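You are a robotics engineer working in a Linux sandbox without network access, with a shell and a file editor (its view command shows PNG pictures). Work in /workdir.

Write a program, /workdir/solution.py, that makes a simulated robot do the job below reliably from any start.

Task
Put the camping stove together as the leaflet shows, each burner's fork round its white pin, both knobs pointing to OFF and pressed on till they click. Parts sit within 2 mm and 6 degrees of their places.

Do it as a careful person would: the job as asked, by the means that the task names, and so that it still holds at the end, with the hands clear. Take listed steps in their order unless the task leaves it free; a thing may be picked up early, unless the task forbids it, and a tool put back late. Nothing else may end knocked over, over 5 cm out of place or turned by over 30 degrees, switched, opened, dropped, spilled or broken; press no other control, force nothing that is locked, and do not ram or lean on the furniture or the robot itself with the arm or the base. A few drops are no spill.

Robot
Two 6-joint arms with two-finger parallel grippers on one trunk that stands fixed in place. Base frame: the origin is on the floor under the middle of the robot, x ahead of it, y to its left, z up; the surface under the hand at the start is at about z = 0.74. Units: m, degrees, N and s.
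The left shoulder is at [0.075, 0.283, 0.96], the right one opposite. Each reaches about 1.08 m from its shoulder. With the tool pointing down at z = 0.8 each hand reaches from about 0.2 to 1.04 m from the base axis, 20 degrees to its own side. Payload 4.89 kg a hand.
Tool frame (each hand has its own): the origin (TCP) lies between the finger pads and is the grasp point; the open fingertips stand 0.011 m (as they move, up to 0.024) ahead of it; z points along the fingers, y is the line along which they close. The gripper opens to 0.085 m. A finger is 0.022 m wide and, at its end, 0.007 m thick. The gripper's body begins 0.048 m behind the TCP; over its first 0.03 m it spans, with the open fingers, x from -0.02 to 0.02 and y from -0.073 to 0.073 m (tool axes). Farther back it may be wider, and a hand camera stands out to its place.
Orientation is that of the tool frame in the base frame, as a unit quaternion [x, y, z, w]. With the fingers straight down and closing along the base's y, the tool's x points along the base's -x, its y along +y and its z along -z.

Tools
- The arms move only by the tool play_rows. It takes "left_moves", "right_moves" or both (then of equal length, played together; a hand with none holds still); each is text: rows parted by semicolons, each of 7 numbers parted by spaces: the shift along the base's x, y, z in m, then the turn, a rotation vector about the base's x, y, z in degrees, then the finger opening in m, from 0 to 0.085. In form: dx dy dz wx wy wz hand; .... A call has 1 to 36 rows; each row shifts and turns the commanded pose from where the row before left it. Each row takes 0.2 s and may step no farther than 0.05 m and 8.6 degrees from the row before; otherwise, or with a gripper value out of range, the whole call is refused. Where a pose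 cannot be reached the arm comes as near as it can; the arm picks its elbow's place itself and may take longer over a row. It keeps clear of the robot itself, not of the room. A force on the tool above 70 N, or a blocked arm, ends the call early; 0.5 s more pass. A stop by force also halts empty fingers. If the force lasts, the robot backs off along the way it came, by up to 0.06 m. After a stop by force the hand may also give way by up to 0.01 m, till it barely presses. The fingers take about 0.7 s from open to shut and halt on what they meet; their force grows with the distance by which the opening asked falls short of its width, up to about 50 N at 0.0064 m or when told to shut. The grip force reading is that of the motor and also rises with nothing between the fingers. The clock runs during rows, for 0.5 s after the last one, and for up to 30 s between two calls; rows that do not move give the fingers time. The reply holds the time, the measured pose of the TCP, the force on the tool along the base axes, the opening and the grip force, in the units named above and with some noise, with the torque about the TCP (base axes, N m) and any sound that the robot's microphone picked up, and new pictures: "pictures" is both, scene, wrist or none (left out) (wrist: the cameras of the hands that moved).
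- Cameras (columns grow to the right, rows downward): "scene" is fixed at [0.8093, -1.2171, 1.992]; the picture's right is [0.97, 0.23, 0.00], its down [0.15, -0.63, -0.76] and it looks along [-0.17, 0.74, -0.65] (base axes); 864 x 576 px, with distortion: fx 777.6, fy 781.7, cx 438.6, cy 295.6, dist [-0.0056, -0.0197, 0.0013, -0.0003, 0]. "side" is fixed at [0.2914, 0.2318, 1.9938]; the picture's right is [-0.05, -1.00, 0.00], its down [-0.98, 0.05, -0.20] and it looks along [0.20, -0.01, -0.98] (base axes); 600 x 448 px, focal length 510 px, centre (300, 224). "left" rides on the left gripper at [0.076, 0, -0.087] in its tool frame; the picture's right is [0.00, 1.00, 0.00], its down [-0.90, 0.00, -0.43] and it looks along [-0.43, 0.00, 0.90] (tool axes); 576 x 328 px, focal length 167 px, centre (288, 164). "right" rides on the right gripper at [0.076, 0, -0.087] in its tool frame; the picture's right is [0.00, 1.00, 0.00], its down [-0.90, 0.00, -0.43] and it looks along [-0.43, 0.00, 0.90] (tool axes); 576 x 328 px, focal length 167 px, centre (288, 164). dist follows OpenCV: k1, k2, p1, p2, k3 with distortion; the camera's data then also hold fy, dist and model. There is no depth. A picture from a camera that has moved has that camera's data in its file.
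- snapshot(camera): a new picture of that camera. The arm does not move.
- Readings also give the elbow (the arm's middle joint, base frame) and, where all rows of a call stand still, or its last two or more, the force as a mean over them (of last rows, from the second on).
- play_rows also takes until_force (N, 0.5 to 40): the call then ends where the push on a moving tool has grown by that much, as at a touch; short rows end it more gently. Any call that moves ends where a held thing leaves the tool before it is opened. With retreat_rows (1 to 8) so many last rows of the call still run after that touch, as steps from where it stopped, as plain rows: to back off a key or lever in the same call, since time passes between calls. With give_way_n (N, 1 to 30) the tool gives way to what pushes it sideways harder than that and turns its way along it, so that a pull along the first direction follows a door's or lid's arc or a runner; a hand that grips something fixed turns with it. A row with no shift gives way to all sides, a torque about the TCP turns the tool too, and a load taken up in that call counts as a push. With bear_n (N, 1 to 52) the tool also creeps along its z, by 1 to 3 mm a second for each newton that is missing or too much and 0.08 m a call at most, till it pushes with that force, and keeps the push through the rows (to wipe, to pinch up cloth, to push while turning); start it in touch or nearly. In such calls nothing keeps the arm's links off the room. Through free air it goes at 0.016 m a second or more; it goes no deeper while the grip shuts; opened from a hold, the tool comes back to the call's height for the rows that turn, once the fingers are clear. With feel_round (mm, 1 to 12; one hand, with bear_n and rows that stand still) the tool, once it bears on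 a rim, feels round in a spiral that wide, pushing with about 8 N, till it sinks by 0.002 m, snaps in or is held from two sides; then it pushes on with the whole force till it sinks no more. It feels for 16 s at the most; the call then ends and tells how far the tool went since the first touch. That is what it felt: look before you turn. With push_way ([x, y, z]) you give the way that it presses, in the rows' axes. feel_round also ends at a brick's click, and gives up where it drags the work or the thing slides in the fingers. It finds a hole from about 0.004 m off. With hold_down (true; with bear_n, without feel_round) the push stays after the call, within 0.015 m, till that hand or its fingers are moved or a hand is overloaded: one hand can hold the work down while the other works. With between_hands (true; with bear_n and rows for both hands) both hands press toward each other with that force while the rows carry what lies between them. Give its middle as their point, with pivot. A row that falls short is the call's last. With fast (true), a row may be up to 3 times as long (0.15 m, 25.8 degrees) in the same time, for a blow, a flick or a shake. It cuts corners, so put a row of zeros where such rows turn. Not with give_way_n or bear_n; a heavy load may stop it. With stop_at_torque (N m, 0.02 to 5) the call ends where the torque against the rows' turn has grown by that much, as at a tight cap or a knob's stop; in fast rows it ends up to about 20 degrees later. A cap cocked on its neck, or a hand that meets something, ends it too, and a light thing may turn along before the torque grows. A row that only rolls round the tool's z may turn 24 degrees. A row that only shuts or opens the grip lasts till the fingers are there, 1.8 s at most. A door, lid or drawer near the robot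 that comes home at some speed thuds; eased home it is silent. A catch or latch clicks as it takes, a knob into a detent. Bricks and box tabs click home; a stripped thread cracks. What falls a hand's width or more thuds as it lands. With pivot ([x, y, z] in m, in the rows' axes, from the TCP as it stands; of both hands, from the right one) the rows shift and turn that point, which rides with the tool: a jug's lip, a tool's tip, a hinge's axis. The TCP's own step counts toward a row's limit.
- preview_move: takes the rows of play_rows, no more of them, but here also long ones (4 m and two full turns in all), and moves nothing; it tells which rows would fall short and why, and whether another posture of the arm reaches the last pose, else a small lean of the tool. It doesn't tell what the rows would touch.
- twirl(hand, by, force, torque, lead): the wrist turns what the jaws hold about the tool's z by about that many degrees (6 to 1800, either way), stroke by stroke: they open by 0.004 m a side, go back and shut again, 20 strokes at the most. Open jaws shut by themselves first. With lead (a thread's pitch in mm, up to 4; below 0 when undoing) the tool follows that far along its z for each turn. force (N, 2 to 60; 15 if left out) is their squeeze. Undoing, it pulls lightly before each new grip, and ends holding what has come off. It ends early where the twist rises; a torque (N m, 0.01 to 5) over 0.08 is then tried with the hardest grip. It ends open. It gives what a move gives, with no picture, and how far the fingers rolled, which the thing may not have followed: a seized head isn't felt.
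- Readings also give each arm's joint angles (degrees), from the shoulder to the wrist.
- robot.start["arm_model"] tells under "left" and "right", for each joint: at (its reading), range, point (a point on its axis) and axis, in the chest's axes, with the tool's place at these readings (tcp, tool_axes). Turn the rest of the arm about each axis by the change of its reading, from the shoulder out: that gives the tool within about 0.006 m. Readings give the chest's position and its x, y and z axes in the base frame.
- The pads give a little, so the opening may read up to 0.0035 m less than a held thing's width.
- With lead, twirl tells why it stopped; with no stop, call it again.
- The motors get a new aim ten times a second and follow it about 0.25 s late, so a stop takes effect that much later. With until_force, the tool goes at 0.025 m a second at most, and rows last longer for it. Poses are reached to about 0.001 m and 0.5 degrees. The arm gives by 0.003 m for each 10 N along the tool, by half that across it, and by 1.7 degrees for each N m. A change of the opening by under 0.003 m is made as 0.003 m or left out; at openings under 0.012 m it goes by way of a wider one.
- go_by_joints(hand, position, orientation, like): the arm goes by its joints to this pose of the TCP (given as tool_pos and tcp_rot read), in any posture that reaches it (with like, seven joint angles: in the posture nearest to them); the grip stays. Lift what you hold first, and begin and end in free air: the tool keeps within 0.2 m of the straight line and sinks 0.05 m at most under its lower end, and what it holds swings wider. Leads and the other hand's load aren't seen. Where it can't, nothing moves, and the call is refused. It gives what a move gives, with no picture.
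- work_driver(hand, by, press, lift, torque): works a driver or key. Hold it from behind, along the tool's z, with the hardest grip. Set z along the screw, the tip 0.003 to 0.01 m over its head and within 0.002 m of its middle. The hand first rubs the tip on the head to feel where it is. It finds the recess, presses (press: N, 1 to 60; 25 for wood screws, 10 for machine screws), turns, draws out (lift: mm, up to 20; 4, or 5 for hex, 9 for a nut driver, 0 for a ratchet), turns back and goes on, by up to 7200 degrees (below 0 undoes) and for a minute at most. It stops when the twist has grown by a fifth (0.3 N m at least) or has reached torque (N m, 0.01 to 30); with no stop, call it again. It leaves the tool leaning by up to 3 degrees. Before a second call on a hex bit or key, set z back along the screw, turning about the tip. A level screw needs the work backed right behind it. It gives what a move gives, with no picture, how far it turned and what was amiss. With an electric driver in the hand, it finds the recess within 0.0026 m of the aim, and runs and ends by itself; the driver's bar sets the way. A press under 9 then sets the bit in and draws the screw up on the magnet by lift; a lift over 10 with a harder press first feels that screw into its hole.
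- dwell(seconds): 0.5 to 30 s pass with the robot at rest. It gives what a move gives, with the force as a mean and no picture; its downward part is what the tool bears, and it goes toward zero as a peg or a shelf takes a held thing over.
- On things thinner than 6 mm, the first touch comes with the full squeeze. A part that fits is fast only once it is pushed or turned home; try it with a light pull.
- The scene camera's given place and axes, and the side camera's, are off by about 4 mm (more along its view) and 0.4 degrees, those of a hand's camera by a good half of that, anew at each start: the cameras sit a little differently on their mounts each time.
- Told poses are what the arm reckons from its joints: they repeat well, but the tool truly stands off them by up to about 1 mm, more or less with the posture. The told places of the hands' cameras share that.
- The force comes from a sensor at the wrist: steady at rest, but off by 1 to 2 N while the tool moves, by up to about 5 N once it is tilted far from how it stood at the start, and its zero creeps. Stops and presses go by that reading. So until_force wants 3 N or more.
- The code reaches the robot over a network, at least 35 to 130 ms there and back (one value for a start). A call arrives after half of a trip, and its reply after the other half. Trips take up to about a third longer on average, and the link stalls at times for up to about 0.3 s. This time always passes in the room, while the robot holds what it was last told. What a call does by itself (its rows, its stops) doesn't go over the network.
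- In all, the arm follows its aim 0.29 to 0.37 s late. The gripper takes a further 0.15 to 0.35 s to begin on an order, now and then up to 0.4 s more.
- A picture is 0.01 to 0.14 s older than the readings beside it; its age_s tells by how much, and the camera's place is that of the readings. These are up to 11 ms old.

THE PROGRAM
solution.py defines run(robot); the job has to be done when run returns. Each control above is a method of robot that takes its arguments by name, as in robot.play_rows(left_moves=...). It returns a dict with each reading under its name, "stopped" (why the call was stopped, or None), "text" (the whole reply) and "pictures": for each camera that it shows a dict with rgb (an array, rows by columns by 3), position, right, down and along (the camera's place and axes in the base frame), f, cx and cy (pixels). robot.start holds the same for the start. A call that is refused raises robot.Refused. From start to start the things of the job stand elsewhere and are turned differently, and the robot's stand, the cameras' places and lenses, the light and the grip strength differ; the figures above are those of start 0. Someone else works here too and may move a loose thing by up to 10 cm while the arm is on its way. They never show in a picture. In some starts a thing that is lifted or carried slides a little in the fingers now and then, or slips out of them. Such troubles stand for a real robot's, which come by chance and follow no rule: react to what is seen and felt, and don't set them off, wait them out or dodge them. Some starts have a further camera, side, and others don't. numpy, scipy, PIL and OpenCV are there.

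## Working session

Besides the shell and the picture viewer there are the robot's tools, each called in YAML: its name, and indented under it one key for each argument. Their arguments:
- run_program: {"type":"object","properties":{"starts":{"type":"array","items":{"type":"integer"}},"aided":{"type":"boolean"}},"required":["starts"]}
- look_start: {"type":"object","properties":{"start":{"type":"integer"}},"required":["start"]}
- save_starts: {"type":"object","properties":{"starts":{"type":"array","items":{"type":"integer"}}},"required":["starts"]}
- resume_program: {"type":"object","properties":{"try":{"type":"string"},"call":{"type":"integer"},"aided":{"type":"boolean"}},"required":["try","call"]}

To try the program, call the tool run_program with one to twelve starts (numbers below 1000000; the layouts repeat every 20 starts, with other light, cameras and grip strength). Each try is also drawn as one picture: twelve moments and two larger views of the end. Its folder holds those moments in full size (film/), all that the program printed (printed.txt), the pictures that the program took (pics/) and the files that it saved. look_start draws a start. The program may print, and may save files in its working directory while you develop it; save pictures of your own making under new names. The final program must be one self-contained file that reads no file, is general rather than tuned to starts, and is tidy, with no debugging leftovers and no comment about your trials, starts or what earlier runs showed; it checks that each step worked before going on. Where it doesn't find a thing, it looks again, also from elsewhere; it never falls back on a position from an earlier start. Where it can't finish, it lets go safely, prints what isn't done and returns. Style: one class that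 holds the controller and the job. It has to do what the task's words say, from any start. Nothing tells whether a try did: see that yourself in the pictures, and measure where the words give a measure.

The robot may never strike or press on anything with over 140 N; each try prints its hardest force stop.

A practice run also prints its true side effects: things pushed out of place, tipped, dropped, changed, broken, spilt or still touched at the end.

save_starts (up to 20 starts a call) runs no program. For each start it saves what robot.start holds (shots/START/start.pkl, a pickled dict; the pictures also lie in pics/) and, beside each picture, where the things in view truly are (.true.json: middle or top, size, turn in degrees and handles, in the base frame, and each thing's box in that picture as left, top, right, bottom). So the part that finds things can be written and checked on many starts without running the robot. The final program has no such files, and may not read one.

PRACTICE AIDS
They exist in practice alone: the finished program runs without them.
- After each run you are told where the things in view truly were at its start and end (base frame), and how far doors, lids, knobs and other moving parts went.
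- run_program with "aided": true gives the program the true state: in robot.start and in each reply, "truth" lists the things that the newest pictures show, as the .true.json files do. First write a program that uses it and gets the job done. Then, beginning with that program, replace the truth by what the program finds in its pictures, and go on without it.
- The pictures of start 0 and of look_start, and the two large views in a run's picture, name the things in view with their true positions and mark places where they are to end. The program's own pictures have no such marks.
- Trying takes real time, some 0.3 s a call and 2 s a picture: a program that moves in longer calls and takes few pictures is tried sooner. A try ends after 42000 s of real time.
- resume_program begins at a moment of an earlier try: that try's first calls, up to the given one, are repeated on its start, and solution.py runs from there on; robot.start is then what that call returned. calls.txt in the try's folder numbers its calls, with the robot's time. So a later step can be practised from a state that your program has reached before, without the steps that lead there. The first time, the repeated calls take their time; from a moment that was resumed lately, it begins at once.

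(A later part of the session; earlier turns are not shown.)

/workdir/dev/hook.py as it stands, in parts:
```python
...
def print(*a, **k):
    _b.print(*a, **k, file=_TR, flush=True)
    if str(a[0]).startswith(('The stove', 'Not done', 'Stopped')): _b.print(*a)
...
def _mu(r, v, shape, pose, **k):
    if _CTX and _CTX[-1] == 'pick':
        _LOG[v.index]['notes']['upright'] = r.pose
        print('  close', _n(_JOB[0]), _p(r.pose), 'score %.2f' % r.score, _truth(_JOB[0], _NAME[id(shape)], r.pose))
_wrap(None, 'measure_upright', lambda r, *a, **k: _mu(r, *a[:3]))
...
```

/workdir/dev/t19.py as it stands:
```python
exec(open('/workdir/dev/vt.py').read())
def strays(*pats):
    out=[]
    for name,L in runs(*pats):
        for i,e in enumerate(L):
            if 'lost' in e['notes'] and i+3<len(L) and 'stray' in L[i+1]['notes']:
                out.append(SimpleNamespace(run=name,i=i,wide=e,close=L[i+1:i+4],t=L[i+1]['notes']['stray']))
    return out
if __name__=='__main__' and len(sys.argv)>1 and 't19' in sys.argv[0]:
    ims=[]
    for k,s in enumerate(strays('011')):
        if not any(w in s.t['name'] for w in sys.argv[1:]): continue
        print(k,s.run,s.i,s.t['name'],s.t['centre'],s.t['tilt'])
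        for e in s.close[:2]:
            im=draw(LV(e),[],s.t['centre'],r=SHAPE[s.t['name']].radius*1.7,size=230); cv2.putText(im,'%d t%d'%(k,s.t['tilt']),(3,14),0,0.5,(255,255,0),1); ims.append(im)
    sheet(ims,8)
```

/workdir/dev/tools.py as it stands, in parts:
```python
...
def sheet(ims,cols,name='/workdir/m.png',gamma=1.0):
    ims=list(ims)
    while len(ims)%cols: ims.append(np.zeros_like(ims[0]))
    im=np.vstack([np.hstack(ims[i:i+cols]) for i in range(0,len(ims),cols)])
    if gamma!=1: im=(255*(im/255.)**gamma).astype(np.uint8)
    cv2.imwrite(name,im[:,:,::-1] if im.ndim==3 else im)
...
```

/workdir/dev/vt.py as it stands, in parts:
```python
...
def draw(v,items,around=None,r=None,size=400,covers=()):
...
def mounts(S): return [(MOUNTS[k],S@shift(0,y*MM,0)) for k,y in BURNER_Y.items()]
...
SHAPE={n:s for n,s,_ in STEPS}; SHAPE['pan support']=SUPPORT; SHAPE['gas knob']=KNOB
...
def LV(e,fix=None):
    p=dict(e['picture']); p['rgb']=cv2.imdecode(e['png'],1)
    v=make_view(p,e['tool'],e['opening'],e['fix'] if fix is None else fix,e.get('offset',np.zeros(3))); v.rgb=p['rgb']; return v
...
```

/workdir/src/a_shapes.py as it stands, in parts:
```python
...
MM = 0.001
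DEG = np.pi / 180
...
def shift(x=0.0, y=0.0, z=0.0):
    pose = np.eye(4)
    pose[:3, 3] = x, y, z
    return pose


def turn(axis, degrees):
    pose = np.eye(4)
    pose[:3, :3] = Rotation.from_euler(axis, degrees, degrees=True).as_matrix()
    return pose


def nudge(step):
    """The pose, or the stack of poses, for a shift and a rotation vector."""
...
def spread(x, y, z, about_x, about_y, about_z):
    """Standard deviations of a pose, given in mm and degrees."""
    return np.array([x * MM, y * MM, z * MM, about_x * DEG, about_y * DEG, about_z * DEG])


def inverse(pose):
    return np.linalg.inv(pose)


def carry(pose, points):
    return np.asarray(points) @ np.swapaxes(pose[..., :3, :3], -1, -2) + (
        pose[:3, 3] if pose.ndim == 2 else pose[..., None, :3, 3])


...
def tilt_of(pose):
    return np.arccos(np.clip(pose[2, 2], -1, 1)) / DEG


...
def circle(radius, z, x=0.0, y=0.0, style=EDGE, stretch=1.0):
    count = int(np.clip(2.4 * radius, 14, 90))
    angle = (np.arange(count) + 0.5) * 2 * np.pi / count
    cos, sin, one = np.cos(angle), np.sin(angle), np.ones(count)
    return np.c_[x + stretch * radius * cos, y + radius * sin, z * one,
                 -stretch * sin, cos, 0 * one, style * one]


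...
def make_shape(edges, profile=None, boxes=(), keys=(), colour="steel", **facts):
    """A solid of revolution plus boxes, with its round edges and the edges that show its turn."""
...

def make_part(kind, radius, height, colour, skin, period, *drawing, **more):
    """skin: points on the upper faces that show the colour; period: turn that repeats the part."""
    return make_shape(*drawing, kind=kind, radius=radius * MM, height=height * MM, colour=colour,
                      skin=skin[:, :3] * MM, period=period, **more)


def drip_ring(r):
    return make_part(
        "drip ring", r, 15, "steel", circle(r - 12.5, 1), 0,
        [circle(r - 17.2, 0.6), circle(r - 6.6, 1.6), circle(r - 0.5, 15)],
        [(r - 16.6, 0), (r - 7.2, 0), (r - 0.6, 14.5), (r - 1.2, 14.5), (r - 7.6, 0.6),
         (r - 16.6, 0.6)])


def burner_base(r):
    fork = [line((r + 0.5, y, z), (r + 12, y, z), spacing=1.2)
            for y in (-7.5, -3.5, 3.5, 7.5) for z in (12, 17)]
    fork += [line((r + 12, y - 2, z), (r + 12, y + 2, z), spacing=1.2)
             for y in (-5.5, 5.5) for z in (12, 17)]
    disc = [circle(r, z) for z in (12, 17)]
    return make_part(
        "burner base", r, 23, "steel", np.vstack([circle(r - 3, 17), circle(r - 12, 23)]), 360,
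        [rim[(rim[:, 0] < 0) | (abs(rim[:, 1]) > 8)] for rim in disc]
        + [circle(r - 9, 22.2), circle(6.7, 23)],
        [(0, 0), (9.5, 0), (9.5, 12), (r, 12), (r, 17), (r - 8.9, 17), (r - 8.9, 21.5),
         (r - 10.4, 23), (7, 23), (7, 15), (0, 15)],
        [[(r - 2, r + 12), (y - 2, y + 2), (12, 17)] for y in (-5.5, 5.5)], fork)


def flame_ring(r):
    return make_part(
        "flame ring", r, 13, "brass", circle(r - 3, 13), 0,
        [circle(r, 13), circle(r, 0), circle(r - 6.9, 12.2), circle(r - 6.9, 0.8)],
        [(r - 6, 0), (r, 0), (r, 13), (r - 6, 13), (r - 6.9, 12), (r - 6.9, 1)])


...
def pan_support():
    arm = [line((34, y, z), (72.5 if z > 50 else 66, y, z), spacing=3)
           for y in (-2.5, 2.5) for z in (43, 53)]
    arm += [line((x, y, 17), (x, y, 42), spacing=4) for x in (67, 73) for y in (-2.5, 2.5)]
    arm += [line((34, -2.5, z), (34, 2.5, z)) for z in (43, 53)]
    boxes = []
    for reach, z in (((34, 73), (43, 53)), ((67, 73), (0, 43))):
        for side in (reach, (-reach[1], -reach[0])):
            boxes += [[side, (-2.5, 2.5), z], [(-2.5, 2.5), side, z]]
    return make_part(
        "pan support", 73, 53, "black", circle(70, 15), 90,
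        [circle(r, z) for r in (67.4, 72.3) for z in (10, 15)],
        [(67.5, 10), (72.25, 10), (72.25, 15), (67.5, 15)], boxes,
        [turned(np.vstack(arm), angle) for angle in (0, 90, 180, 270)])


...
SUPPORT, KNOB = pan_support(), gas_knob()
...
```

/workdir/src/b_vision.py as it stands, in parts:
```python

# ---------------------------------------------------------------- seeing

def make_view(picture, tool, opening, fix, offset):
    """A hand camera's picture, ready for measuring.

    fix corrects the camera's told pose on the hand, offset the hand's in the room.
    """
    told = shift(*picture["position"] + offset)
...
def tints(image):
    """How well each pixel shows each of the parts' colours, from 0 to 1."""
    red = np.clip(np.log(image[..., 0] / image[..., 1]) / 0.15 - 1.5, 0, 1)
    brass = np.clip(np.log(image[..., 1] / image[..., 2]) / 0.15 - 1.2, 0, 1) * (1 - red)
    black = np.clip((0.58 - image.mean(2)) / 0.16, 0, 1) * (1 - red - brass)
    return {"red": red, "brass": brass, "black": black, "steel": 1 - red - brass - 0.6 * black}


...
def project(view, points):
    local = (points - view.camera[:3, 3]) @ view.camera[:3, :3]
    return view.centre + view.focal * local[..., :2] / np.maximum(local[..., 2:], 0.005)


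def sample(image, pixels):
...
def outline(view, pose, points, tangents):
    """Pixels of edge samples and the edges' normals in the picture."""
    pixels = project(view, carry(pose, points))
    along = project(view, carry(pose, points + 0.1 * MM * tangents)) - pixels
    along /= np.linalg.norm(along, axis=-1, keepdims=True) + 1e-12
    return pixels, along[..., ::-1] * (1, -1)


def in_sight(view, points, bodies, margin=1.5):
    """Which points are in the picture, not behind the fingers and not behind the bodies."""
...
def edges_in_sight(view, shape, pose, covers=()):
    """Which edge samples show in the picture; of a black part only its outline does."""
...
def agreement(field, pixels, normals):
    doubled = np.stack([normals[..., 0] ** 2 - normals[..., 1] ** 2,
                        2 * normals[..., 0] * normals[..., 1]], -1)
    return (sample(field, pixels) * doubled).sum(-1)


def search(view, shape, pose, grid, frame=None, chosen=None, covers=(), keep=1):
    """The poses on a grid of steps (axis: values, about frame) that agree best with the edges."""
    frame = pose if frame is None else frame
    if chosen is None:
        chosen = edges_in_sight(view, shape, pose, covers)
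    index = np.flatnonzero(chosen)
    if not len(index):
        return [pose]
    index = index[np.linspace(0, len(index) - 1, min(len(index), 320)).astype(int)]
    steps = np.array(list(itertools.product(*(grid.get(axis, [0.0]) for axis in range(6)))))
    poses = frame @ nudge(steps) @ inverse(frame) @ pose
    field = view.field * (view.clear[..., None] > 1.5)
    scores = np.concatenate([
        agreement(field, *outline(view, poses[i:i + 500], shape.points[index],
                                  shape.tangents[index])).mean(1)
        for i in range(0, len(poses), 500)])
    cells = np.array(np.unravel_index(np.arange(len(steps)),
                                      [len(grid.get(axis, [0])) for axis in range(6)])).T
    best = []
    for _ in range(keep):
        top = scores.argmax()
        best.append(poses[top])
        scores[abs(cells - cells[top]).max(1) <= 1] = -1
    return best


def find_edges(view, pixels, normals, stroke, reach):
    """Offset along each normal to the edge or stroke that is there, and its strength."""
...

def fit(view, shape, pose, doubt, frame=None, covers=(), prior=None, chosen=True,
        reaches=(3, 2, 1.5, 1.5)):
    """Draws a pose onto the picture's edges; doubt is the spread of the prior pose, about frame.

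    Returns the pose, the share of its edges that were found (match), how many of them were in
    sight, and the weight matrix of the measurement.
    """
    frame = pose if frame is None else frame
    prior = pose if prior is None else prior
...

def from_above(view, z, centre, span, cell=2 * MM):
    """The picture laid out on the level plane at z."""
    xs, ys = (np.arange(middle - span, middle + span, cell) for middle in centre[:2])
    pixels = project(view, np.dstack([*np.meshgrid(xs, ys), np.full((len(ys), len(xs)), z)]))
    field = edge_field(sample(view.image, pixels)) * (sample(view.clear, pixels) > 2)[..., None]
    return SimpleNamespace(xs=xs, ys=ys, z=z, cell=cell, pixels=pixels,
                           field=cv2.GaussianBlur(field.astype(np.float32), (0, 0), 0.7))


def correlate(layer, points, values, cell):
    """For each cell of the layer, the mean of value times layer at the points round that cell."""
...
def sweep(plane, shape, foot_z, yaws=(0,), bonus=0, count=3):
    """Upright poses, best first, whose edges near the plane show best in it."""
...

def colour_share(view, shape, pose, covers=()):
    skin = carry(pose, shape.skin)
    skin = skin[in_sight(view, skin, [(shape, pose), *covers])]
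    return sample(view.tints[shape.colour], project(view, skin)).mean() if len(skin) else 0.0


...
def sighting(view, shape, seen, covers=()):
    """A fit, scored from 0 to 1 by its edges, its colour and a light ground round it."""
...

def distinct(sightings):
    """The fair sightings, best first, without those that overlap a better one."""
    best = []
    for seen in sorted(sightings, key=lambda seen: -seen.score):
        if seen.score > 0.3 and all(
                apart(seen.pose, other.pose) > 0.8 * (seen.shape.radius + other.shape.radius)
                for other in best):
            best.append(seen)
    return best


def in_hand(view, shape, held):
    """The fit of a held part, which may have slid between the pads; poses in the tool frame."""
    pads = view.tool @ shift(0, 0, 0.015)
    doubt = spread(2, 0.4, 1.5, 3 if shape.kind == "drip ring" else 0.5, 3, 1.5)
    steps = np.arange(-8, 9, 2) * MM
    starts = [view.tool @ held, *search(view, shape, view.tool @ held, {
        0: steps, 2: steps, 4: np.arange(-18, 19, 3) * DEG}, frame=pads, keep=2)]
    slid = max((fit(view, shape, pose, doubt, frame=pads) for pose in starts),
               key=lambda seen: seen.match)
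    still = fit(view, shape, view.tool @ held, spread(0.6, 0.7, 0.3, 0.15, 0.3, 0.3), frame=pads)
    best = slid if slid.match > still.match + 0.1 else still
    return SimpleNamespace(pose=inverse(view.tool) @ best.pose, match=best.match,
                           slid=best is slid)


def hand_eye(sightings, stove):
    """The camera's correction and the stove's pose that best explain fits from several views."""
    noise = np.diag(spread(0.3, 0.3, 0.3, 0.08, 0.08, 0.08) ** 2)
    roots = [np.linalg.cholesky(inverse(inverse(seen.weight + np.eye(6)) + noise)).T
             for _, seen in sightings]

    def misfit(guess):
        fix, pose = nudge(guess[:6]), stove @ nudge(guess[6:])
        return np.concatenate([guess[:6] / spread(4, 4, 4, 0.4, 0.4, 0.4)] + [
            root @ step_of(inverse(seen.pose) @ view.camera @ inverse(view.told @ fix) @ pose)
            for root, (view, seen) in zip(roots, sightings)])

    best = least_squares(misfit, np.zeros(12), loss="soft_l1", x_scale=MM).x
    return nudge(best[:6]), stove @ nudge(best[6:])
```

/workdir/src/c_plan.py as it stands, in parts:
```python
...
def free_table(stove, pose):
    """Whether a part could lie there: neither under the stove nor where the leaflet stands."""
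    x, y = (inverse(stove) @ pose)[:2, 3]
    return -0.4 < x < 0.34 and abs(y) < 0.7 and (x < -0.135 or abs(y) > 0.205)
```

```bash
cd /workdir; cp -r src /workdir/dev/src_v1; python3 - <<'E'
def sub(f,a,b):
    s=open(f).read(); assert s.count(a)==1,(f,a,s.count(a)); open(f,'w').write(s.replace(a,b))
B='src/b_vision.py'
s=open(B).read()
i=s.index('def fit('); j=s.index('def from_above(')
s=s[:i]+'''def misfit(view, shape, seen, poses, reach):
    """Offsets to the picture's edges, their strengths, and how the further poses change them."""
    pixels, normals = outline(view, poses[0], shape.points[seen], shape.tangents[seen])
    offsets, strength = find_edges(view, pixels, normals, shape.stroke[seen], reach)
    changes = ((project(view, carry(poses[1:], shape.points[seen])) - pixels) * normals).sum(2).T
    support = np.maximum(agreement(view.field, pixels, normals), 0)
    return offsets, strength, changes, np.where(shape.stroke[seen], strength, support)


def fit(views, shape, pose, doubt, frame=None, covers=(), chosen=True, reaches=(3, 2, 1.5, 1.5)):
    """Draws a pose onto the pictures' edges; doubt is the spread of the given pose, about frame.

    Returns the pose, the share of its edges that are in sight, the share of these that were
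    found (match), and the weight matrix of the measurement.
    """
    frame = pose if frame is None else frame
    hold = inverse(frame) @ pose
    step = np.zeros(6)
    for round_, reach in enumerate(reaches):
        if round_ % 2 == 0:
            seen = np.array([chosen & edges_in_sight(view, shape, pose, covers) for view in views])
            if seen.sum() < 12:
                return SimpleNamespace(pose=pose, match=0.0, share=0.0, weight=np.zeros((6, 6)))
        poses = frame @ nudge(step + 1e-5 * np.eye(7, 6, -1)) @ hold
        offsets, strength, changes, support = map(np.concatenate, zip(*(
            misfit(view, shape, mask, poses, reach) for view, mask in zip(views, seen)
            if mask.any())))
        slope, change = changes / 1e-5, np.zeros(6)
        for scale in (reach / 2, reach / 3, reach / 4, reach / 4):
            weights = strength / (1 + ((offsets - slope @ change) / scale) ** 2) / 0.8 ** 2
            weight = slope.T @ (weights[:, None] * slope)
            change = np.linalg.solve(weight + np.diag(doubt ** -2.0),
                                     slope.T @ (weights * offsets) - step / doubt ** 2)
        step = step + change
        pose = frame @ nudge(step) @ hold
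    match = np.mean(support * np.exp(-0.5 * ((offsets - slope @ change) / 0.7) ** 2))
    return SimpleNamespace(pose=pose, match=match, share=seen.mean(), weight=weight)


'''+s[j:]
i=s.index('def colour_share('); j=s.index('def distinct(')
s=s[:i]+'''def sighting(views, shape, seen, covers=()):
    """A fit, scored from 0 to 1 by its edges and its colour."""
    skin = carry(seen.pose, shape.skin)
    tint = np.concatenate([
        sample(view.tints[shape.colour], project(view, skin[in_sight(view, skin, covers)]))
        for view in views])
    factors = 1.5 * tint.sum() / max(len(tint), 1), seen.share / 0.25
    return SimpleNamespace(shape=shape, pose=seen.pose,
                           score=seen.match * np.minimum(factors, 1).prod())


def measure(views, shape, pose, doubt, covers=()):
    """The sighting of a part near the given pose, whatever its turn about its own axis."""
    view = views[0]
    if shape.period:
        turns = np.arange(0, shape.period, 1.2 * MM / shape.radius / DEG) * DEG
        pose = fit(views, shape, pose, doubt * (1, 1, 1, 1, 1, 0.02), chosen=~shape.key,
                   covers=covers, reaches=(2, 1.5)).pose
        pose = search(view, shape, pose, {5: turns}, chosen=shape.key)[0]
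    if shape is KNOB:
        ends = carry(pose, [[(x * MM, 0, 27 * MM) for x in (side * 4, side * 6, side * 8)]
                            for side in (1, -1)])
        pointer, tail = sample(view.image, project(view, ends))[..., 1].mean(1)
        pose = pose if pointer > tail else pose @ turn("z", 180)
    return sighting(views, shape, fit(views, shape, pose, doubt, covers=covers), covers)


def measure_upright(view, shape, pose):
    """The sighting of a part that stands on the light table near the given pose."""
    steps = np.arange(-12, 13, 1.5) * MM
    pose = search(view, shape, pose, {0: steps, 1: steps},
                  chosen=~shape.key & edges_in_sight(view, shape, pose))[0]
    seen = measure([view], shape, pose, STANDING)
    ground = carry(seen.pose, circle(shape.radius / MM + 8, 0)[:, :3] * MM)
    dark = sample(view.tints["black"], project(view, ground[in_sight(view, ground, [])]))
    seen.score *= min(1.5 * (1 - dark.sum() / max(len(dark), 1)), 1)
    return seen


def hints(view, shapes, foot_z, centre, span, count=3):
    """Shapes and upright poses within span of a centre where such a part may be."""
    plane = from_above(view, foot_z + 14 * MM, centre, span)
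    layers = {colour: sample(tint, plane.pixels) for colour, tint in view.tints.items()}
    return [(shape, pose) for shape in shapes for pose in sweep(
        plane, shape, foot_z, count=count,
        bonus=0.5 * correlate(layers[shape.colour], shape.skin, 1, plane.cell))]


def attitudes(shape):
    """Ways in which a fallen part may lie, evenly spread, as poses about its middle."""
    count = int(4 * np.pi / min(8 * MM / shape.radius, 0.3) ** 2)
    tilts = np.arccos(np.linspace(1, -1, count)) / DEG
    return [turn("z", 137.5 * index) @ turn("y", tilt) @ shift(0, 0, -shape.height / 2)
            for index, tilt in enumerate(tilts) if tilt <= shape.most_tilt]


def rummage(views, shape, spot, covers=()):
    """Sightings, best first, of a part that lies in any attitude near a spot on its ground."""
    steps = np.arange(-21, 22, 3) * MM
    offsets = np.array(list(itertools.product(steps, steps, steps)))
    centre = shift(*spot) @ shift(0, 0, shape.height / 2 + 18 * MM)
    fields = [cv2.GaussianBlur(view.field * (view.clear[..., None] > 1.5), (0, 0), 0.8)
              for view in views]
    guesses = []
    for pose in centre @ attitudes(shape):
        score = np.zeros(len(offsets))
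        for view, field in zip(views, fields):
            index = evenly(~shape.key & edges_in_sight(view, shape, pose), 40)
            if len(index):
                normals = outline(view, pose, shape.points[index], shape.tangents[index])[1]
                edges, skin = (project(view, carry(pose, points) + offsets[:, None])
                               for points in (shape.points[index], shape.skin[::4]))
                score += (agreement(field, edges, normals).mean(1)
                          + 0.3 * sample(view.tints[shape.colour], skin).mean(1))
        score[carry(pose, shape.hull)[:, 2].min() + offsets[:, 2] < spot[2] - 4 * MM] = 0
        guesses.append((score.max(), shift(*offsets[score.argmax()]) @ pose))
    guesses = sorted(guesses, key=lambda guess: -guess[0])[:10]
    return sorted((measure(views, shape, pose, FALLEN, covers) for _, pose in guesses),
                  key=lambda seen: -seen.score)


'''+s[j:]
s=s.replace('''    index = np.flatnonzero(chosen)
    if not len(index):
        return [pose]
    index = index[np.linspace(0, len(index) - 1, min(len(index), 320)).astype(int)]
''','''    index = evenly(chosen, 320)
    if not len(index):
        return [pose]
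''')
s=s.replace('''def search(view,''','''def evenly(chosen, most):
    index = np.flatnonzero(chosen)
    return index[np.linspace(0, len(index) - 1, min(len(index), most)).astype(int)]


def search(view,''')
s=s.replace('fit(view, shape, pose, doubt, frame=pads)','fit([view], shape, pose, doubt, frame=pads)').replace('still = fit(view,','still = fit([view],')
s=s.replace('''    def misfit(guess):''','''    def errors(guess):''').replace('least_squares(misfit,','least_squares(errors,')
s=s.replace('''# ---------------------------------------------------------------- seeing

''','''# ---------------------------------------------------------------- seeing

STANDING = spread(3, 3, 0.3, 0.1, 0.1, 5)
FALLEN = spread(4, 4, 4, 10, 10, 5)


''')
open(B,'w').write(s)
A='src/a_shapes.py'
sub(A,'''def make_part(kind, radius, height, colour, skin, period, *drawing, **more):
    """skin: points on the upper faces that show the colour; period: turn that repeats the part."""
    return make_shape(*drawing, kind=kind, radius=radius * MM, height=height * MM, colour=colour,
                      skin=skin[:, :3] * MM, period=period, **more)
''','''def make_part(kind, radius, height, colour, skin, period, *drawing, most_tilt=180):
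    """skin: points that show the colour; period: the turn that repeats the part, 0 for any."""
    return make_shape(*drawing, kind=kind, radius=radius * MM, height=height * MM, colour=colour,
                      skin=skin[:, :3] * MM, period=period, most_tilt=most_tilt)
''')
sub(A,'''         (r - 16.6, 0.6)])''','''         (r - 16.6, 0.6)], most_tilt=60)''')
sub(A,'''(r - 6.9, 12), (r - 6.9, 1)])''','''(r - 6.9, 12), (r - 6.9, 1)], most_tilt=90)''')
sub(A,'''for angle in (0, 90, 180, 270)])''','''for angle in (0, 90, 180, 270)], most_tilt=60)''')
sub(A,'''[circle(r - 9, 22.2), circle(6.7, 23)]''','''[circle(r - 9, 22.2), circle(6.7, 23), circle(9.3, 0.3)]''')
E
cat > dev/t21.py <<'E'
exec(open('/workdir/dev/t19.py').read())
ims=[]
S=strays(sys.argv[1]); a,b=int(sys.argv[2]),int(sys.argv[3])
rng=np.random.default_rng(0)
for k,s in list(enumerate(S))[a:b]:
    sh=SHAPE[s.t['name']]; views=[LV(e) for e in s.close+[s.wide]]; st=s.close[0]['stove']
    c=np.array(s.t['centre']); spot=np.r_[c[:2]+rng.uniform(-.01,.01,2), s.close[0]['table'] if free_table(st,shift(*c)) else st[2,3]]
    covers=mounts(st)+[(SHAPE[n],st@p) for n,p in s.close[0]['seated'].items()]
    t0=time.time(); R=rummage(views,sh,spot,covers); r=R[0]
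    H=carry(r.pose,sh.hull); mid=(H.max(0)+H.min(0))/2
    print(k,s.t['name'],'tilt',s.t['tilt'],'est %.0f'%tilt_of(r.pose),'err',np.round((mid-c)*1000,0),'score %.2f'%r.score,' others',[(round(q.score,2),round(tilt_of(q.pose))) for q in R if abs(tilt_of(q.pose)-tilt_of(r.pose))>15][:2],'%.1fs'%(time.time()-t0))
    im=draw(views[0],[(sh,r.pose)],c,r=sh.radius*1.7,size=230); cv2.putText(im,'%d t%d'%(k,s.t['tilt']),(3,14),0,0.5,(255,255,0),1); ims.append(im)
sheet(ims,7,'/workdir/m%s.png'%('' if a==0 else '2'))
E
export OMP_NUM_THREADS=1 OPENBLAS_NUM_THREADS=1; (python3 dev/t21.py 011 0 21 > /tmp/a.txt 2>&1 &  python3 dev/t21.py 011 21 42 > /tmp/b.txt 2>&1; wait); cat /tmp/a.txt /tmp/b.txt | sed 's/np.float64//g'
```

```text
0 large burner base tilt 180 est 179 err [-1.  2. -1.] score 0.72  others [((0.53), 1), ((0.52), 2)] 10.0s
1 large flame ring tilt 21 est 21 err [1. 1. 1.] score 0.91  others [] 3.5s
2 small flame ring tilt 11 est 16 err [ 1.  1. -2.] score 0.76  others [] 3.6s
3 large burner top tilt 13 est 167 err [0. 1. 4.] score 0.91  others [((0.9), 17), ((0.9), 15)] 9.2s
4 small burner base tilt 180 est 166 err [-0. -5.  2.] score 0.34  others [((0.2), 148), ((0.18), 145)] 8.5s
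5 large flame ring tilt 18 est 18 err [-1.  1.  2.] score 0.80  others [((0.38), 39)] 4.4s
6 small flame ring tilt 39 est 38 err [-2.  1. -1.] score 0.66  others [((0.53), 10), ((0.52), 6)] 3.4s
7 large burner top tilt 0 est 178 err [-1.  0.  4.] score 0.77  others [((0.77), 0), ((0.77), 5)] 8.9s
8 small burner top tilt 33 est 41 err [-1. -4.  1.] score 0.67  others [((0.64), 150), ((0.62), 137)] 7.4s
9 pan support tilt 3 est 3 err [-2. -1. -1.] score 0.68  others [] 29.1s
10 pan support tilt 0 est 0 err [-2.  0. -0.] score 0.77  others [] 29.6s
11 pan support tilt 3 est 3 err [ 0. -1. -2.] score 0.62  others [] 29.4s
12 pan support tilt 0 est 0 err [-0. -1. -1.] score 0.72  others [] 29.0s
13 gas knob tilt 0 est 163 err [  0.  -1. -19.] score 0.84  others [((0.55), 7), ((0.55), 6)] 6.1s
14 gas knob tilt 89 est 161 err [ -1.   1. -10.] score 0.34  others [((0.34), 27), ((0.28), 13)] 6.1s
15 small burner top tilt 0 est 15 err [-1. -1.  0.] score 0.81  others [((0.8), 178), ((0.8), 162)] 8.1s
16 pan support tilt 3 est 2 err [-1.  1. -1.] score 0.66  others [] 28.9s
17 pan support tilt 180 est 1 err [-1.  0. 28.] score 0.60  others [] 26.4s
18 gas knob tilt 90 est 163 err [  0.   4. -10.] score 0.37  others [((0.34), 36), ((0.33), 47)] 5.8s
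19 gas knob tilt 0 est 163 err [ -0.   0. -19.] score 0.86  others [((0.52), 4), ((0.45), 8)] 6.7s
20 small flame ring tilt 0 est 3 err [ 1. -1. -3.] score 0.72  others [((0.49), 31)] 3.8s
21 large burner top tilt 0 est 4 err [ 0. -1. -2.] score 0.83  others [((0.83), 177), ((0.83), 174)] 9.8s
22 small burner top tilt 14 est 4 err [ 0. -1. -1.] score 0.74  others [((0.74), 173), ((0.73), 170)] 7.1s
23 large burner base tilt 15 est 13 err [ 1. -1. -2.] score 0.74  others [((0.46), 149)] 10.3s
24 small burner base tilt 0 est 1 err [ 0.  0. -1.] score 0.60  others [((0.5), 179), ((0.4), 18)] 9.3s
25 large flame ring tilt 41 est 42 err [ 1. -0. -0.] score 0.67  others [((0.34), 59), ((0.32), 12)] 4.1s
26 small flame ring tilt 150 est 31 err [ 0.  1. -2.] score 0.71  others [((0.53), 13), ((0.51), 4)] 3.2s
27 small burner base tilt 17 est 15 err [-0.  1. -2.] score 0.60  others [((0.46), 168), ((0.41), 172)] 7.8s
28 large flame ring tilt 19 est 16 err [-1. -1. -1.] score 0.91  others [] 3.5s
29 small flame ring tilt 22 est 23 err [-0. -1. -3.] score 0.84  others [((0.73), 5), ((0.72), 4)] 3.8s
30 large burner top tilt 0 est 6 err [-1. -1. -0.] score 0.82  others [((0.82), 173), ((0.82), 172)] 9.8s
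31 small burner top tilt 46 est 124 err [ 3.  0. -3.] score 0.49  others [((0.49), 52), ((0.47), 35)] 6.8s
32 pan support tilt 0 est 0 err [-0. -0. -0.] score 0.71  others [((0.36), 16), ((0.34), 16)] 28.2s
33 pan support tilt 40 est 39 err [-3.  5.  4.] score 0.42  others [] 26.9s
34 gas knob tilt 89 est 144 err [-1. -3.  1.] score 0.36  others [((0.32), 34), ((0.32), 129)] 7.5s
35 gas knob tilt 89 est 34 err [ 3. -4.  1.] score 0.37  others [((0.36), 163), ((0.36), 164)] 5.3s
36 large burner top tilt 27 est 153 err [-2.  0.  3.] score 0.82  others [((0.81), 28), ((0.81), 28)] 8.9s
37 small burner top tilt 0 est 162 err [-1. -0.  3.] score 0.79  others [((0.78), 10), ((0.78), 10)] 7.4s
38 pan support tilt 14 est 14 err [-1. -4.  0.] score 0.67  others [] 28.1s
39 pan support tilt 0 est 0 err [-1. -0.  0.] score 0.77  others [] 30.1s
40 gas knob tilt 89 est 167 err [-0. -5. -8.] score 0.36  others [((0.31), 128), ((0.29), 30)] 5.7s
41 gas knob tilt 0 est 168 err [ -0.  -1. -21.] score 0.75  others [((0.65), 151), ((0.61), 152)] 6.8s
```

```bash
cd /workdir; ls; ls src dev runs | head -120; wc -l src/*.py dev/*.py; cat dev/build.sh
```

```text
dev
m.png
m2.png
pics
runs
shots
solution.py
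src
start0
dev:
ba1.py
base.py
build.sh
c0.npy
e1.py
e2.py
e3.py
e4.py
fix0.pkl
hook.py
inject0.py
inst.py
lay.py
p1.py
refit.py
src_v1
t1.py
t10.py
t11.py
t12.py
t13.py
t14.py
t15.py
t16.py
t17.py
t18.py
t19.py
t2.py
t20.py
t21.py
t3.py
t4.py
t5.py
t6.py
t7.py
t8.py
t9.py
tools.py
vt.py
words.pkl

runs:
002_start0
003_start0
004_start0
005_start0
006_start0
007_start1
007_start11
007_start12
007_start15
008_start15
009_start15
010_start10
010_start13
010_start14
010_start16
010_start2
010_start3
010_start4
010_start5
010_start6
010_start7
010_start8
010_start9
011_start20
011_start21
011_start22
011_start23
011_start24
011_start25
011_start26
011_start27

src:
a_shapes.py
b_vision.py
c_plan.py
d_job.py
   310 src/a_shapes.py
   349 src/b_vision.py
   152 src/c_plan.py
   384 src/d_job.py
    40 dev/ba1.py
    40 dev/base.py
    17 dev/e1.py
    27 dev/e2.py
    22 dev/e3.py
    55 dev/e4.py
   105 dev/hook.py
    56 dev/inject0.py
    46 dev/inst.py
    27 dev/lay.py
    30 dev/p1.py
    26 dev/refit.py
    10 dev/t1.py
    15 dev/t10.py
    29 dev/t11.py
     7 dev/t12.py
    14 dev/t13.py
    12 dev/t14.py
    19 dev/t15.py
    21 dev/t16.py
    10 dev/t17.py
    16 dev/t18.py
    16 dev/t19.py
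    26 dev/t2.py
    22 dev/t20.py
    13 dev/t21.py
    22 dev/t3.py
    17 dev/t4.py
    12 dev/t5.py
    16 dev/t6.py
    28 dev/t7.py
    18 dev/t8.py
     8 dev/t9.py
    87 dev/tools.py
    44 dev/vt.py
  2168 total
#!/bin/sh
cd /workdir
if [ "$1" = final ]; then cat src/*.py > solution.py; else cat src/*.py dev/hook.py $1 > solution.py; fi
python3 -c "import ast;ast.parse(open('solution.py').read())" && wc -l solution.py
```

```bash
cd /workdir; cat src/a_shapes.py
```

```text
"""Assembles the camping stove: drip rings, burner bases, flame rings, tops, pan supports, knobs.

Everything is measured with the two hand cameras, by fitting edge models of the stove and
of its parts to the pictures. Poses are 4 x 4 matrices in metres; shapes are drawn in mm.
"""
import itertools
from types import SimpleNamespace

import cv2
import numpy as np
from scipy.optimize import least_squares
from scipy.spatial.transform import Rotation

MM = 0.001
DEG = np.pi / 180
HANDS = ("left", "right")
TABLE_Z = 0.74
PLATE_HEIGHT = 70 * MM


# ---------------------------------------------------------------- poses

def shift(x=0.0, y=0.0, z=0.0):
    pose = np.eye(4)
    pose[:3, 3] = x, y, z
    return pose


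def turn(axis, degrees):
    pose = np.eye(4)
    pose[:3, :3] = Rotation.from_euler(axis, degrees, degrees=True).as_matrix()
    return pose


def nudge(step):
    """The pose, or the stack of poses, for a shift and a rotation vector."""
    step = np.asarray(step, float)
    pose = np.zeros(step.shape[:-1] + (4, 4))
    pose[..., :3, :3] = Rotation.from_rotvec(step[..., 3:]).as_matrix()
    pose[..., :3, 3] = step[..., :3]
    pose[..., 3, 3] = 1
    return pose


def step_of(pose):
    return np.r_[pose[:3, 3], Rotation.from_matrix(pose[:3, :3]).as_rotvec()]


def spread(x, y, z, about_x, about_y, about_z):
    """Standard deviations of a pose, given in mm and degrees."""
    return np.array([x * MM, y * MM, z * MM, about_x * DEG, about_y * DEG, about_z * DEG])


def inverse(pose):
    return np.linalg.inv(pose)


def carry(pose, points):
    return np.asarray(points) @ np.swapaxes(pose[..., :3, :3], -1, -2) + (
        pose[:3, 3] if pose.ndim == 2 else pose[..., None, :3, 3])


def yaw_of(pose):
    return np.arctan2(pose[..., 1, 0] - pose[..., 0, 1], pose[..., 0, 0] + pose[..., 1, 1]) / DEG


def tilt_of(pose):
    return np.arccos(np.clip(pose[2, 2], -1, 1)) / DEG


def wrap(degrees, period=360):
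    return (degrees + period / 2) % period - period / 2


def apart(a, b):
    return np.linalg.norm(a[:2, 3] - b[:2, 3])


def upright(pose):
    return shift(*pose[:3, 3]) @ turn("z", yaw_of(pose))


def turn_between(shape, old, new):
    """The least turn about the vertical that makes a part lie as it does in the new pose."""
    return wrap(yaw_of(new) - yaw_of(old), shape.period) if shape.period else 0.0


def agree(shape, one, other, distance, degrees):
    return apart(one, other) < distance and abs(turn_between(shape, one, other)) < degrees


def planar(shape, old, new):
    """The shift and turn about the vertical that bring a part from one pose to another."""
    return shift(*new[:3, 3]) @ turn("z", turn_between(shape, old, new)) @ shift(*-old[:3, 3])


# ---------------------------------------------------------------- shapes
# An edge sample is a row: point (3), tangent (3), style.

EDGE, STROKE = 0, 1


def circle(radius, z, x=0.0, y=0.0, style=EDGE, stretch=1.0):
    count = int(np.clip(2.4 * radius, 14, 90))
    angle = (np.arange(count) + 0.5) * 2 * np.pi / count
    cos, sin, one = np.cos(angle), np.sin(angle), np.ones(count)
    return np.c_[x + stretch * radius * cos, y + radius * sin, z * one,
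                 -stretch * sin, cos, 0 * one, style * one]


def line(start, end, style=EDGE, spacing=2.0):
    start, way = np.array(start, float), np.subtract(end, start)
    count = max(2, int(np.linalg.norm(way) / spacing))
    share = (np.arange(count)[:, None] + 0.5) / count
    return np.c_[start + share * way, np.tile(way / np.linalg.norm(way), (count, 1)),
                 np.full(count, style)]


def turned(edges, degrees):
    matrix = turn("z", degrees)[:3, :3].T
    return np.c_[edges[:, :3] @ matrix, edges[:, 3:6] @ matrix, edges[:, 6]]


def make_shape(edges, profile=None, boxes=(), keys=(), colour="steel", **facts):
    """A solid of revolution plus boxes, with its round edges and the edges that show its turn."""
    section = np.zeros((240, 320), np.uint8)
    if profile is not None:
        cv2.fillPoly(section, [np.round(np.array(profile) * 4).astype(np.int32)], 1)
    rows = np.vstack(list(edges) + list(keys))
    corners = [corner for box in boxes for corner in itertools.product(*box)]
    rims = [circle(r, z)[::3, :3] for r, z in profile or ()]
    return SimpleNamespace(
        points=rows[:, :3] * MM, tangents=rows[:, 3:6], stroke=rows[:, 6] == STROKE,
        hull=np.vstack([rows[:, :3], *corners, *rims]) * MM,
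        key=np.arange(len(rows)) >= sum(map(len, edges)), section=section.astype(bool),
        boxes=np.array(boxes, float).reshape(-1, 3, 2) * MM, colour=colour, **facts)


def make_part(kind, radius, height, colour, skin, period, *drawing, most_tilt=180):
    """skin: points that show the colour; period: the turn that repeats the part, 0 for any."""
    return make_shape(*drawing, kind=kind, radius=radius * MM, height=height * MM, colour=colour,
                      skin=skin[:, :3] * MM, period=period, most_tilt=most_tilt)


def drip_ring(r):
    return make_part(
        "drip ring", r, 15, "steel", circle(r - 12.5, 1), 0,
        [circle(r - 17.2, 0.6), circle(r - 6.6, 1.6), circle(r - 0.5, 15)],
        [(r - 16.6, 0), (r - 7.2, 0), (r - 0.6, 14.5), (r - 1.2, 14.5), (r - 7.6, 0.6),
         (r - 16.6, 0.6)], most_tilt=60)


def burner_base(r):
    fork = [line((r + 0.5, y, z), (r + 12, y, z), spacing=1.2)
            for y in (-7.5, -3.5, 3.5, 7.5) for z in (12, 17)]
    fork += [line((r + 12, y - 2, z), (r + 12, y + 2, z), spacing=1.2)
             for y in (-5.5, 5.5) for z in (12, 17)]
    disc = [circle(r, z) for z in (12, 17)]
    return make_part(
        "burner base", r, 23, "steel", np.vstack([circle(r - 3, 17), circle(r - 12, 23)]), 360,
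        [rim[(rim[:, 0] < 0) | (abs(rim[:, 1]) > 8)] for rim in disc]
        + [circle(r - 9, 22.2), circle(6.7, 23), circle(9.3, 0.3)],
        [(0, 0), (9.5, 0), (9.5, 12), (r, 12), (r, 17), (r - 8.9, 17), (r - 8.9, 21.5),
         (r - 10.4, 23), (7, 23), (7, 15), (0, 15)],
        [[(r - 2, r + 12), (y - 2, y + 2), (12, 17)] for y in (-5.5, 5.5)], fork)


def flame_ring(r):
    return make_part(
        "flame ring", r, 13, "brass", circle(r - 3, 13), 0,
        [circle(r, 13), circle(r, 0), circle(r - 6.9, 12.2), circle(r - 6.9, 0.8)],
        [(r - 6, 0), (r, 0), (r, 13), (r - 6, 13), (r - 6.9, 12), (r - 6.9, 1)], most_tilt=90)


def burner_top(r):
    return make_part(
        "burner top", r, 14, "black", np.vstack([circle(r - 4, 14), circle(r / 3, 14)]), 0,
        [circle(r - 0.4, 12.8), circle(r - 0.2, 6), circle(r - 7.7, 0)],
        [(0, 0), (r - 8, 0), (r - 8, 6.3), (r - 0.4, 6.3), (r - 0.4, 12.3), (r - 2.5, 13.6),
         (0, 13.6)])


def pan_support():
    arm = [line((34, y, z), (72.5 if z > 50 else 66, y, z), spacing=3)
           for y in (-2.5, 2.5) for z in (43, 53)]
    arm += [line((x, y, 17), (x, y, 42), spacing=4) for x in (67, 73) for y in (-2.5, 2.5)]
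    arm += [line((34, -2.5, z), (34, 2.5, z)) for z in (43, 53)]
    boxes = []
    for reach, z in (((34, 73), (43, 53)), ((67, 73), (0, 43))):
        for side in (reach, (-reach[1], -reach[0])):
            boxes += [[side, (-2.5, 2.5), z], [(-2.5, 2.5), side, z]]
    return make_part(
        "pan support", 73, 53, "black", circle(70, 15), 90,
        [circle(r, z) for r in (67.4, 72.3) for z in (10, 15)],
        [(67.5, 10), (72.25, 10), (72.25, 15), (67.5, 15)], boxes,
        [turned(np.vstack(arm), angle) for angle in (0, 90, 180, 270)], most_tilt=60)


def gas_knob():
    bar = [line((-10, y, 24), (10, y, 24), spacing=1.2) for y in (-4.8, 4.8)]
    bar += [line((x, -2.5, 24.8), (x, 2.5, 24.8), spacing=1.2) for x in (-12.65, 12.65)]
    bar += [line((3, y, 27.3), (10, y, 27.3), spacing=0.8) for y in (-1.25, 1.25)]
    return make_part(
        "gas knob", 16, 27, "red", circle(10.5, 14.3), 360,
        [circle(15.9, 0), circle(12.85, 14.3)],
        [(0, 0), (15.7, 0), (13.8, 4), (12.7, 14.2), (0, 14.2)],
        [[(-12.4, 12.4), (-4.5, 4.5), (14, 25)]], bar)


def burner_mount(r):
    """Plinth, tube and white pin of one burner; its edges are part of the stove's."""
    return make_shape(
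        [circle(17, 20), circle(10.15, 18.5), circle(r, 1.7)],
        [(0, 0), (r, 0), (r, 2), (r - 2, 4), (17, 4), (17, 20), (11.65, 20), (10.15, 18.5),
         (10.15, 4), (0, 4)],
        [[(2 - r, 7 - r), (-2.5, 2.5), (0, 33.5)]])


def lettering():
    """Strokes of OFF, MAX and MIN round a spindle."""
    words = [
        ((24.2, -0.35), [[(-1.3, -3), (-1.3, 3.55), (3.2, 3.55)], [(-0.6, 0.05), (3.1, 0.05)],
                         [(5.2, -3), (5.2, 3.55), (9.6, 3.55)], [(5.9, 0.05), (9.6, 0.05)]]),
        ((-0.65, 29.6), [[(-8.9, -2.7), (-8.9, 1.5)], [(-3.9, -2.7), (-3.9, 1.5)],
                         [(-2, -2.7), (0.3, 3.1), (2.5, -2.7)],
                         [(4.2, 3.1), (8.6, -2.7)], [(8.5, 3.1), (4.2, -2.7)]]),
        ((-0.75, -30.45), [[(-8.95, -3.3), (-8.95, 1.5)], [(-2.85, -3.3), (-2.85, 1.5)],
                           [(-8.3, 3.5), (-5.9, -2.9), (-3.5, 3.5)], [(0.05, -3.3), (0.05, 3.7)],
                           [(2.85, -3.3), (2.85, 1.5)], [(7.8, -1.5), (7.8, 3.7)],
                           [(3.2, 3.4), (7.5, -3)]])]
    strokes = [circle(3.0, 0, 24.55, 6.75, STROKE, 1.1)]
    for (x, y), paths in words:
        for path in paths:
            ends = [(x + up, y - right, 0) for right, up in path]
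            strokes += [line(a, b, STROKE, 1.5) for a, b in zip(ends, ends[1:])]
    return np.vstack(strokes)


# The stove's frame lies on its plate, midway between the burners: x to the back, y to the left.
BURNER_Y = {"large": 100, "small": -100}
SPINDLE_X, SPINDLE_Y = -102, 45
STOVE_BODY = np.array(list(itertools.product((-130, 92), (-200, 200), (-70, 0)))) * MM
MOUNTS = {"large": burner_mount(40), "small": burner_mount(34)}


def stove_shape():
    corners = [(-125, -194.7, 0), (-125, 194.7, 0), (83, 194.7, 0), (83, -194.7, 0)]
    edges = [line(a, b, spacing=8) for a, b in zip(corners, corners[1:] + corners[:1])]
    for size, y in BURNER_Y.items():
        mount = MOUNTS[size]
        edges.append(np.c_[mount.points / MM + (0, y, 0), mount.tangents, mount.stroke])
        for dx, dy in itertools.product((-49.5, 49.5), repeat=2):
            edges += [circle(7.1, 7, dx, y + dy), circle(3.85, 5.5, dx, y + dy)]
        edges.append(lettering() + (SPINDLE_X, np.sign(y) * SPINDLE_Y, 0, 0, 0, 0, 0))
    return make_shape(edges, period=360)


STOVE = stove_shape()
SUPPORT, KNOB = pan_support(), gas_knob()
# The leaflet's steps: name, shape, and the seat in the stove's frame.
STEPS = [
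    (f"{size} {shape.kind}", shape, shift(0, BURNER_Y[size] * MM, z * MM) @ turn("z", yaw))
    for shapes, z, yaw in (((drip_ring(58), drip_ring(52)), 0, 0),
                           ((burner_base(28), burner_base(22)), 8, 180),
                           ((flame_ring(27), flame_ring(21)), 25, 0),
                           ((burner_top(29), burner_top(23)), 32, 0),
                           ((SUPPORT, SUPPORT), 0, 45))
    for size, shape in zip(BURNER_Y, shapes)
] + [(f"{side} gas knob", KNOB, shift(SPINDLE_X * MM, sign * SPINDLE_Y * MM, 1 * MM))
     for side, sign in (("left", 1), ("right", -1))]
SHAPES = [shape for _, shape, _ in STEPS[:8]] + [SUPPORT, KNOB]


def inside(shape, points):
    ring = np.minimum(np.hypot(points[..., 0], points[..., 1]) * 4 / MM + 0.5, 319).astype(int)
    level = np.clip(points[..., 2] * 4 / MM + 0.5, -1, 239)
    solid = shape.section[level.astype(int), ring] & (level >= 0)
    for box in shape.boxes:
        solid |= ((points > box[:, 0]) & (points < box[:, 1])).all(-1)
    return solid


# ---------------------------------------------------------------- the hand

POINT_DOWN = turn("y", 180)


def tip_length(opening):
    """How far the fingertips stand ahead of the TCP."""
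    return np.sqrt(0.05715 ** 2 - (opening / 2 - 0.005) ** 2) - 0.0326


def hand_solids(opening):
    """Convex pieces of fingers, body and camera: eight corners each, in the tool frame."""
    half, tip = opening / 2 / MM, tip_length(opening) / MM
    knuckle = 62 + 0.15 * half
    slabs = [((-20, 20, -42, 42, -70), (-18, 18, -25, 25, -50)),
             ((-56, 38, -38, 38, -190), (-56, 38, -38, 38, -78)),
             ((38, 98, -22, 22, -120), (66, 94, -22, 22, -80))]
    pieces = [[(x, y, z) for x0, x1, y0, y1, z in slab for x in (x0, x1) for y in (y0, y1)]
              for slab in slabs]
    finger = [((11, half, half + 7.5, tip), (11, half, half + 11, tip - 7)),
              ((11, half, half + 11, tip - 7), (12, half, half + 12, tip - 36)),
              ((14, half, half + 14, tip - 36), (19, half, half + 31, tip - 48)),
              ((19, half, half + 31, tip - 48), (19, 5, knuckle, -57 - 0.3 * half))]
    for side in (-1, 1):
        pieces += [[(x, side * y, z) for width, y0, y1, z in slab
                    for x in (-width, width) for y in (y0, y1)] for slab in finger]
    return np.array(pieces, float) * MM
```

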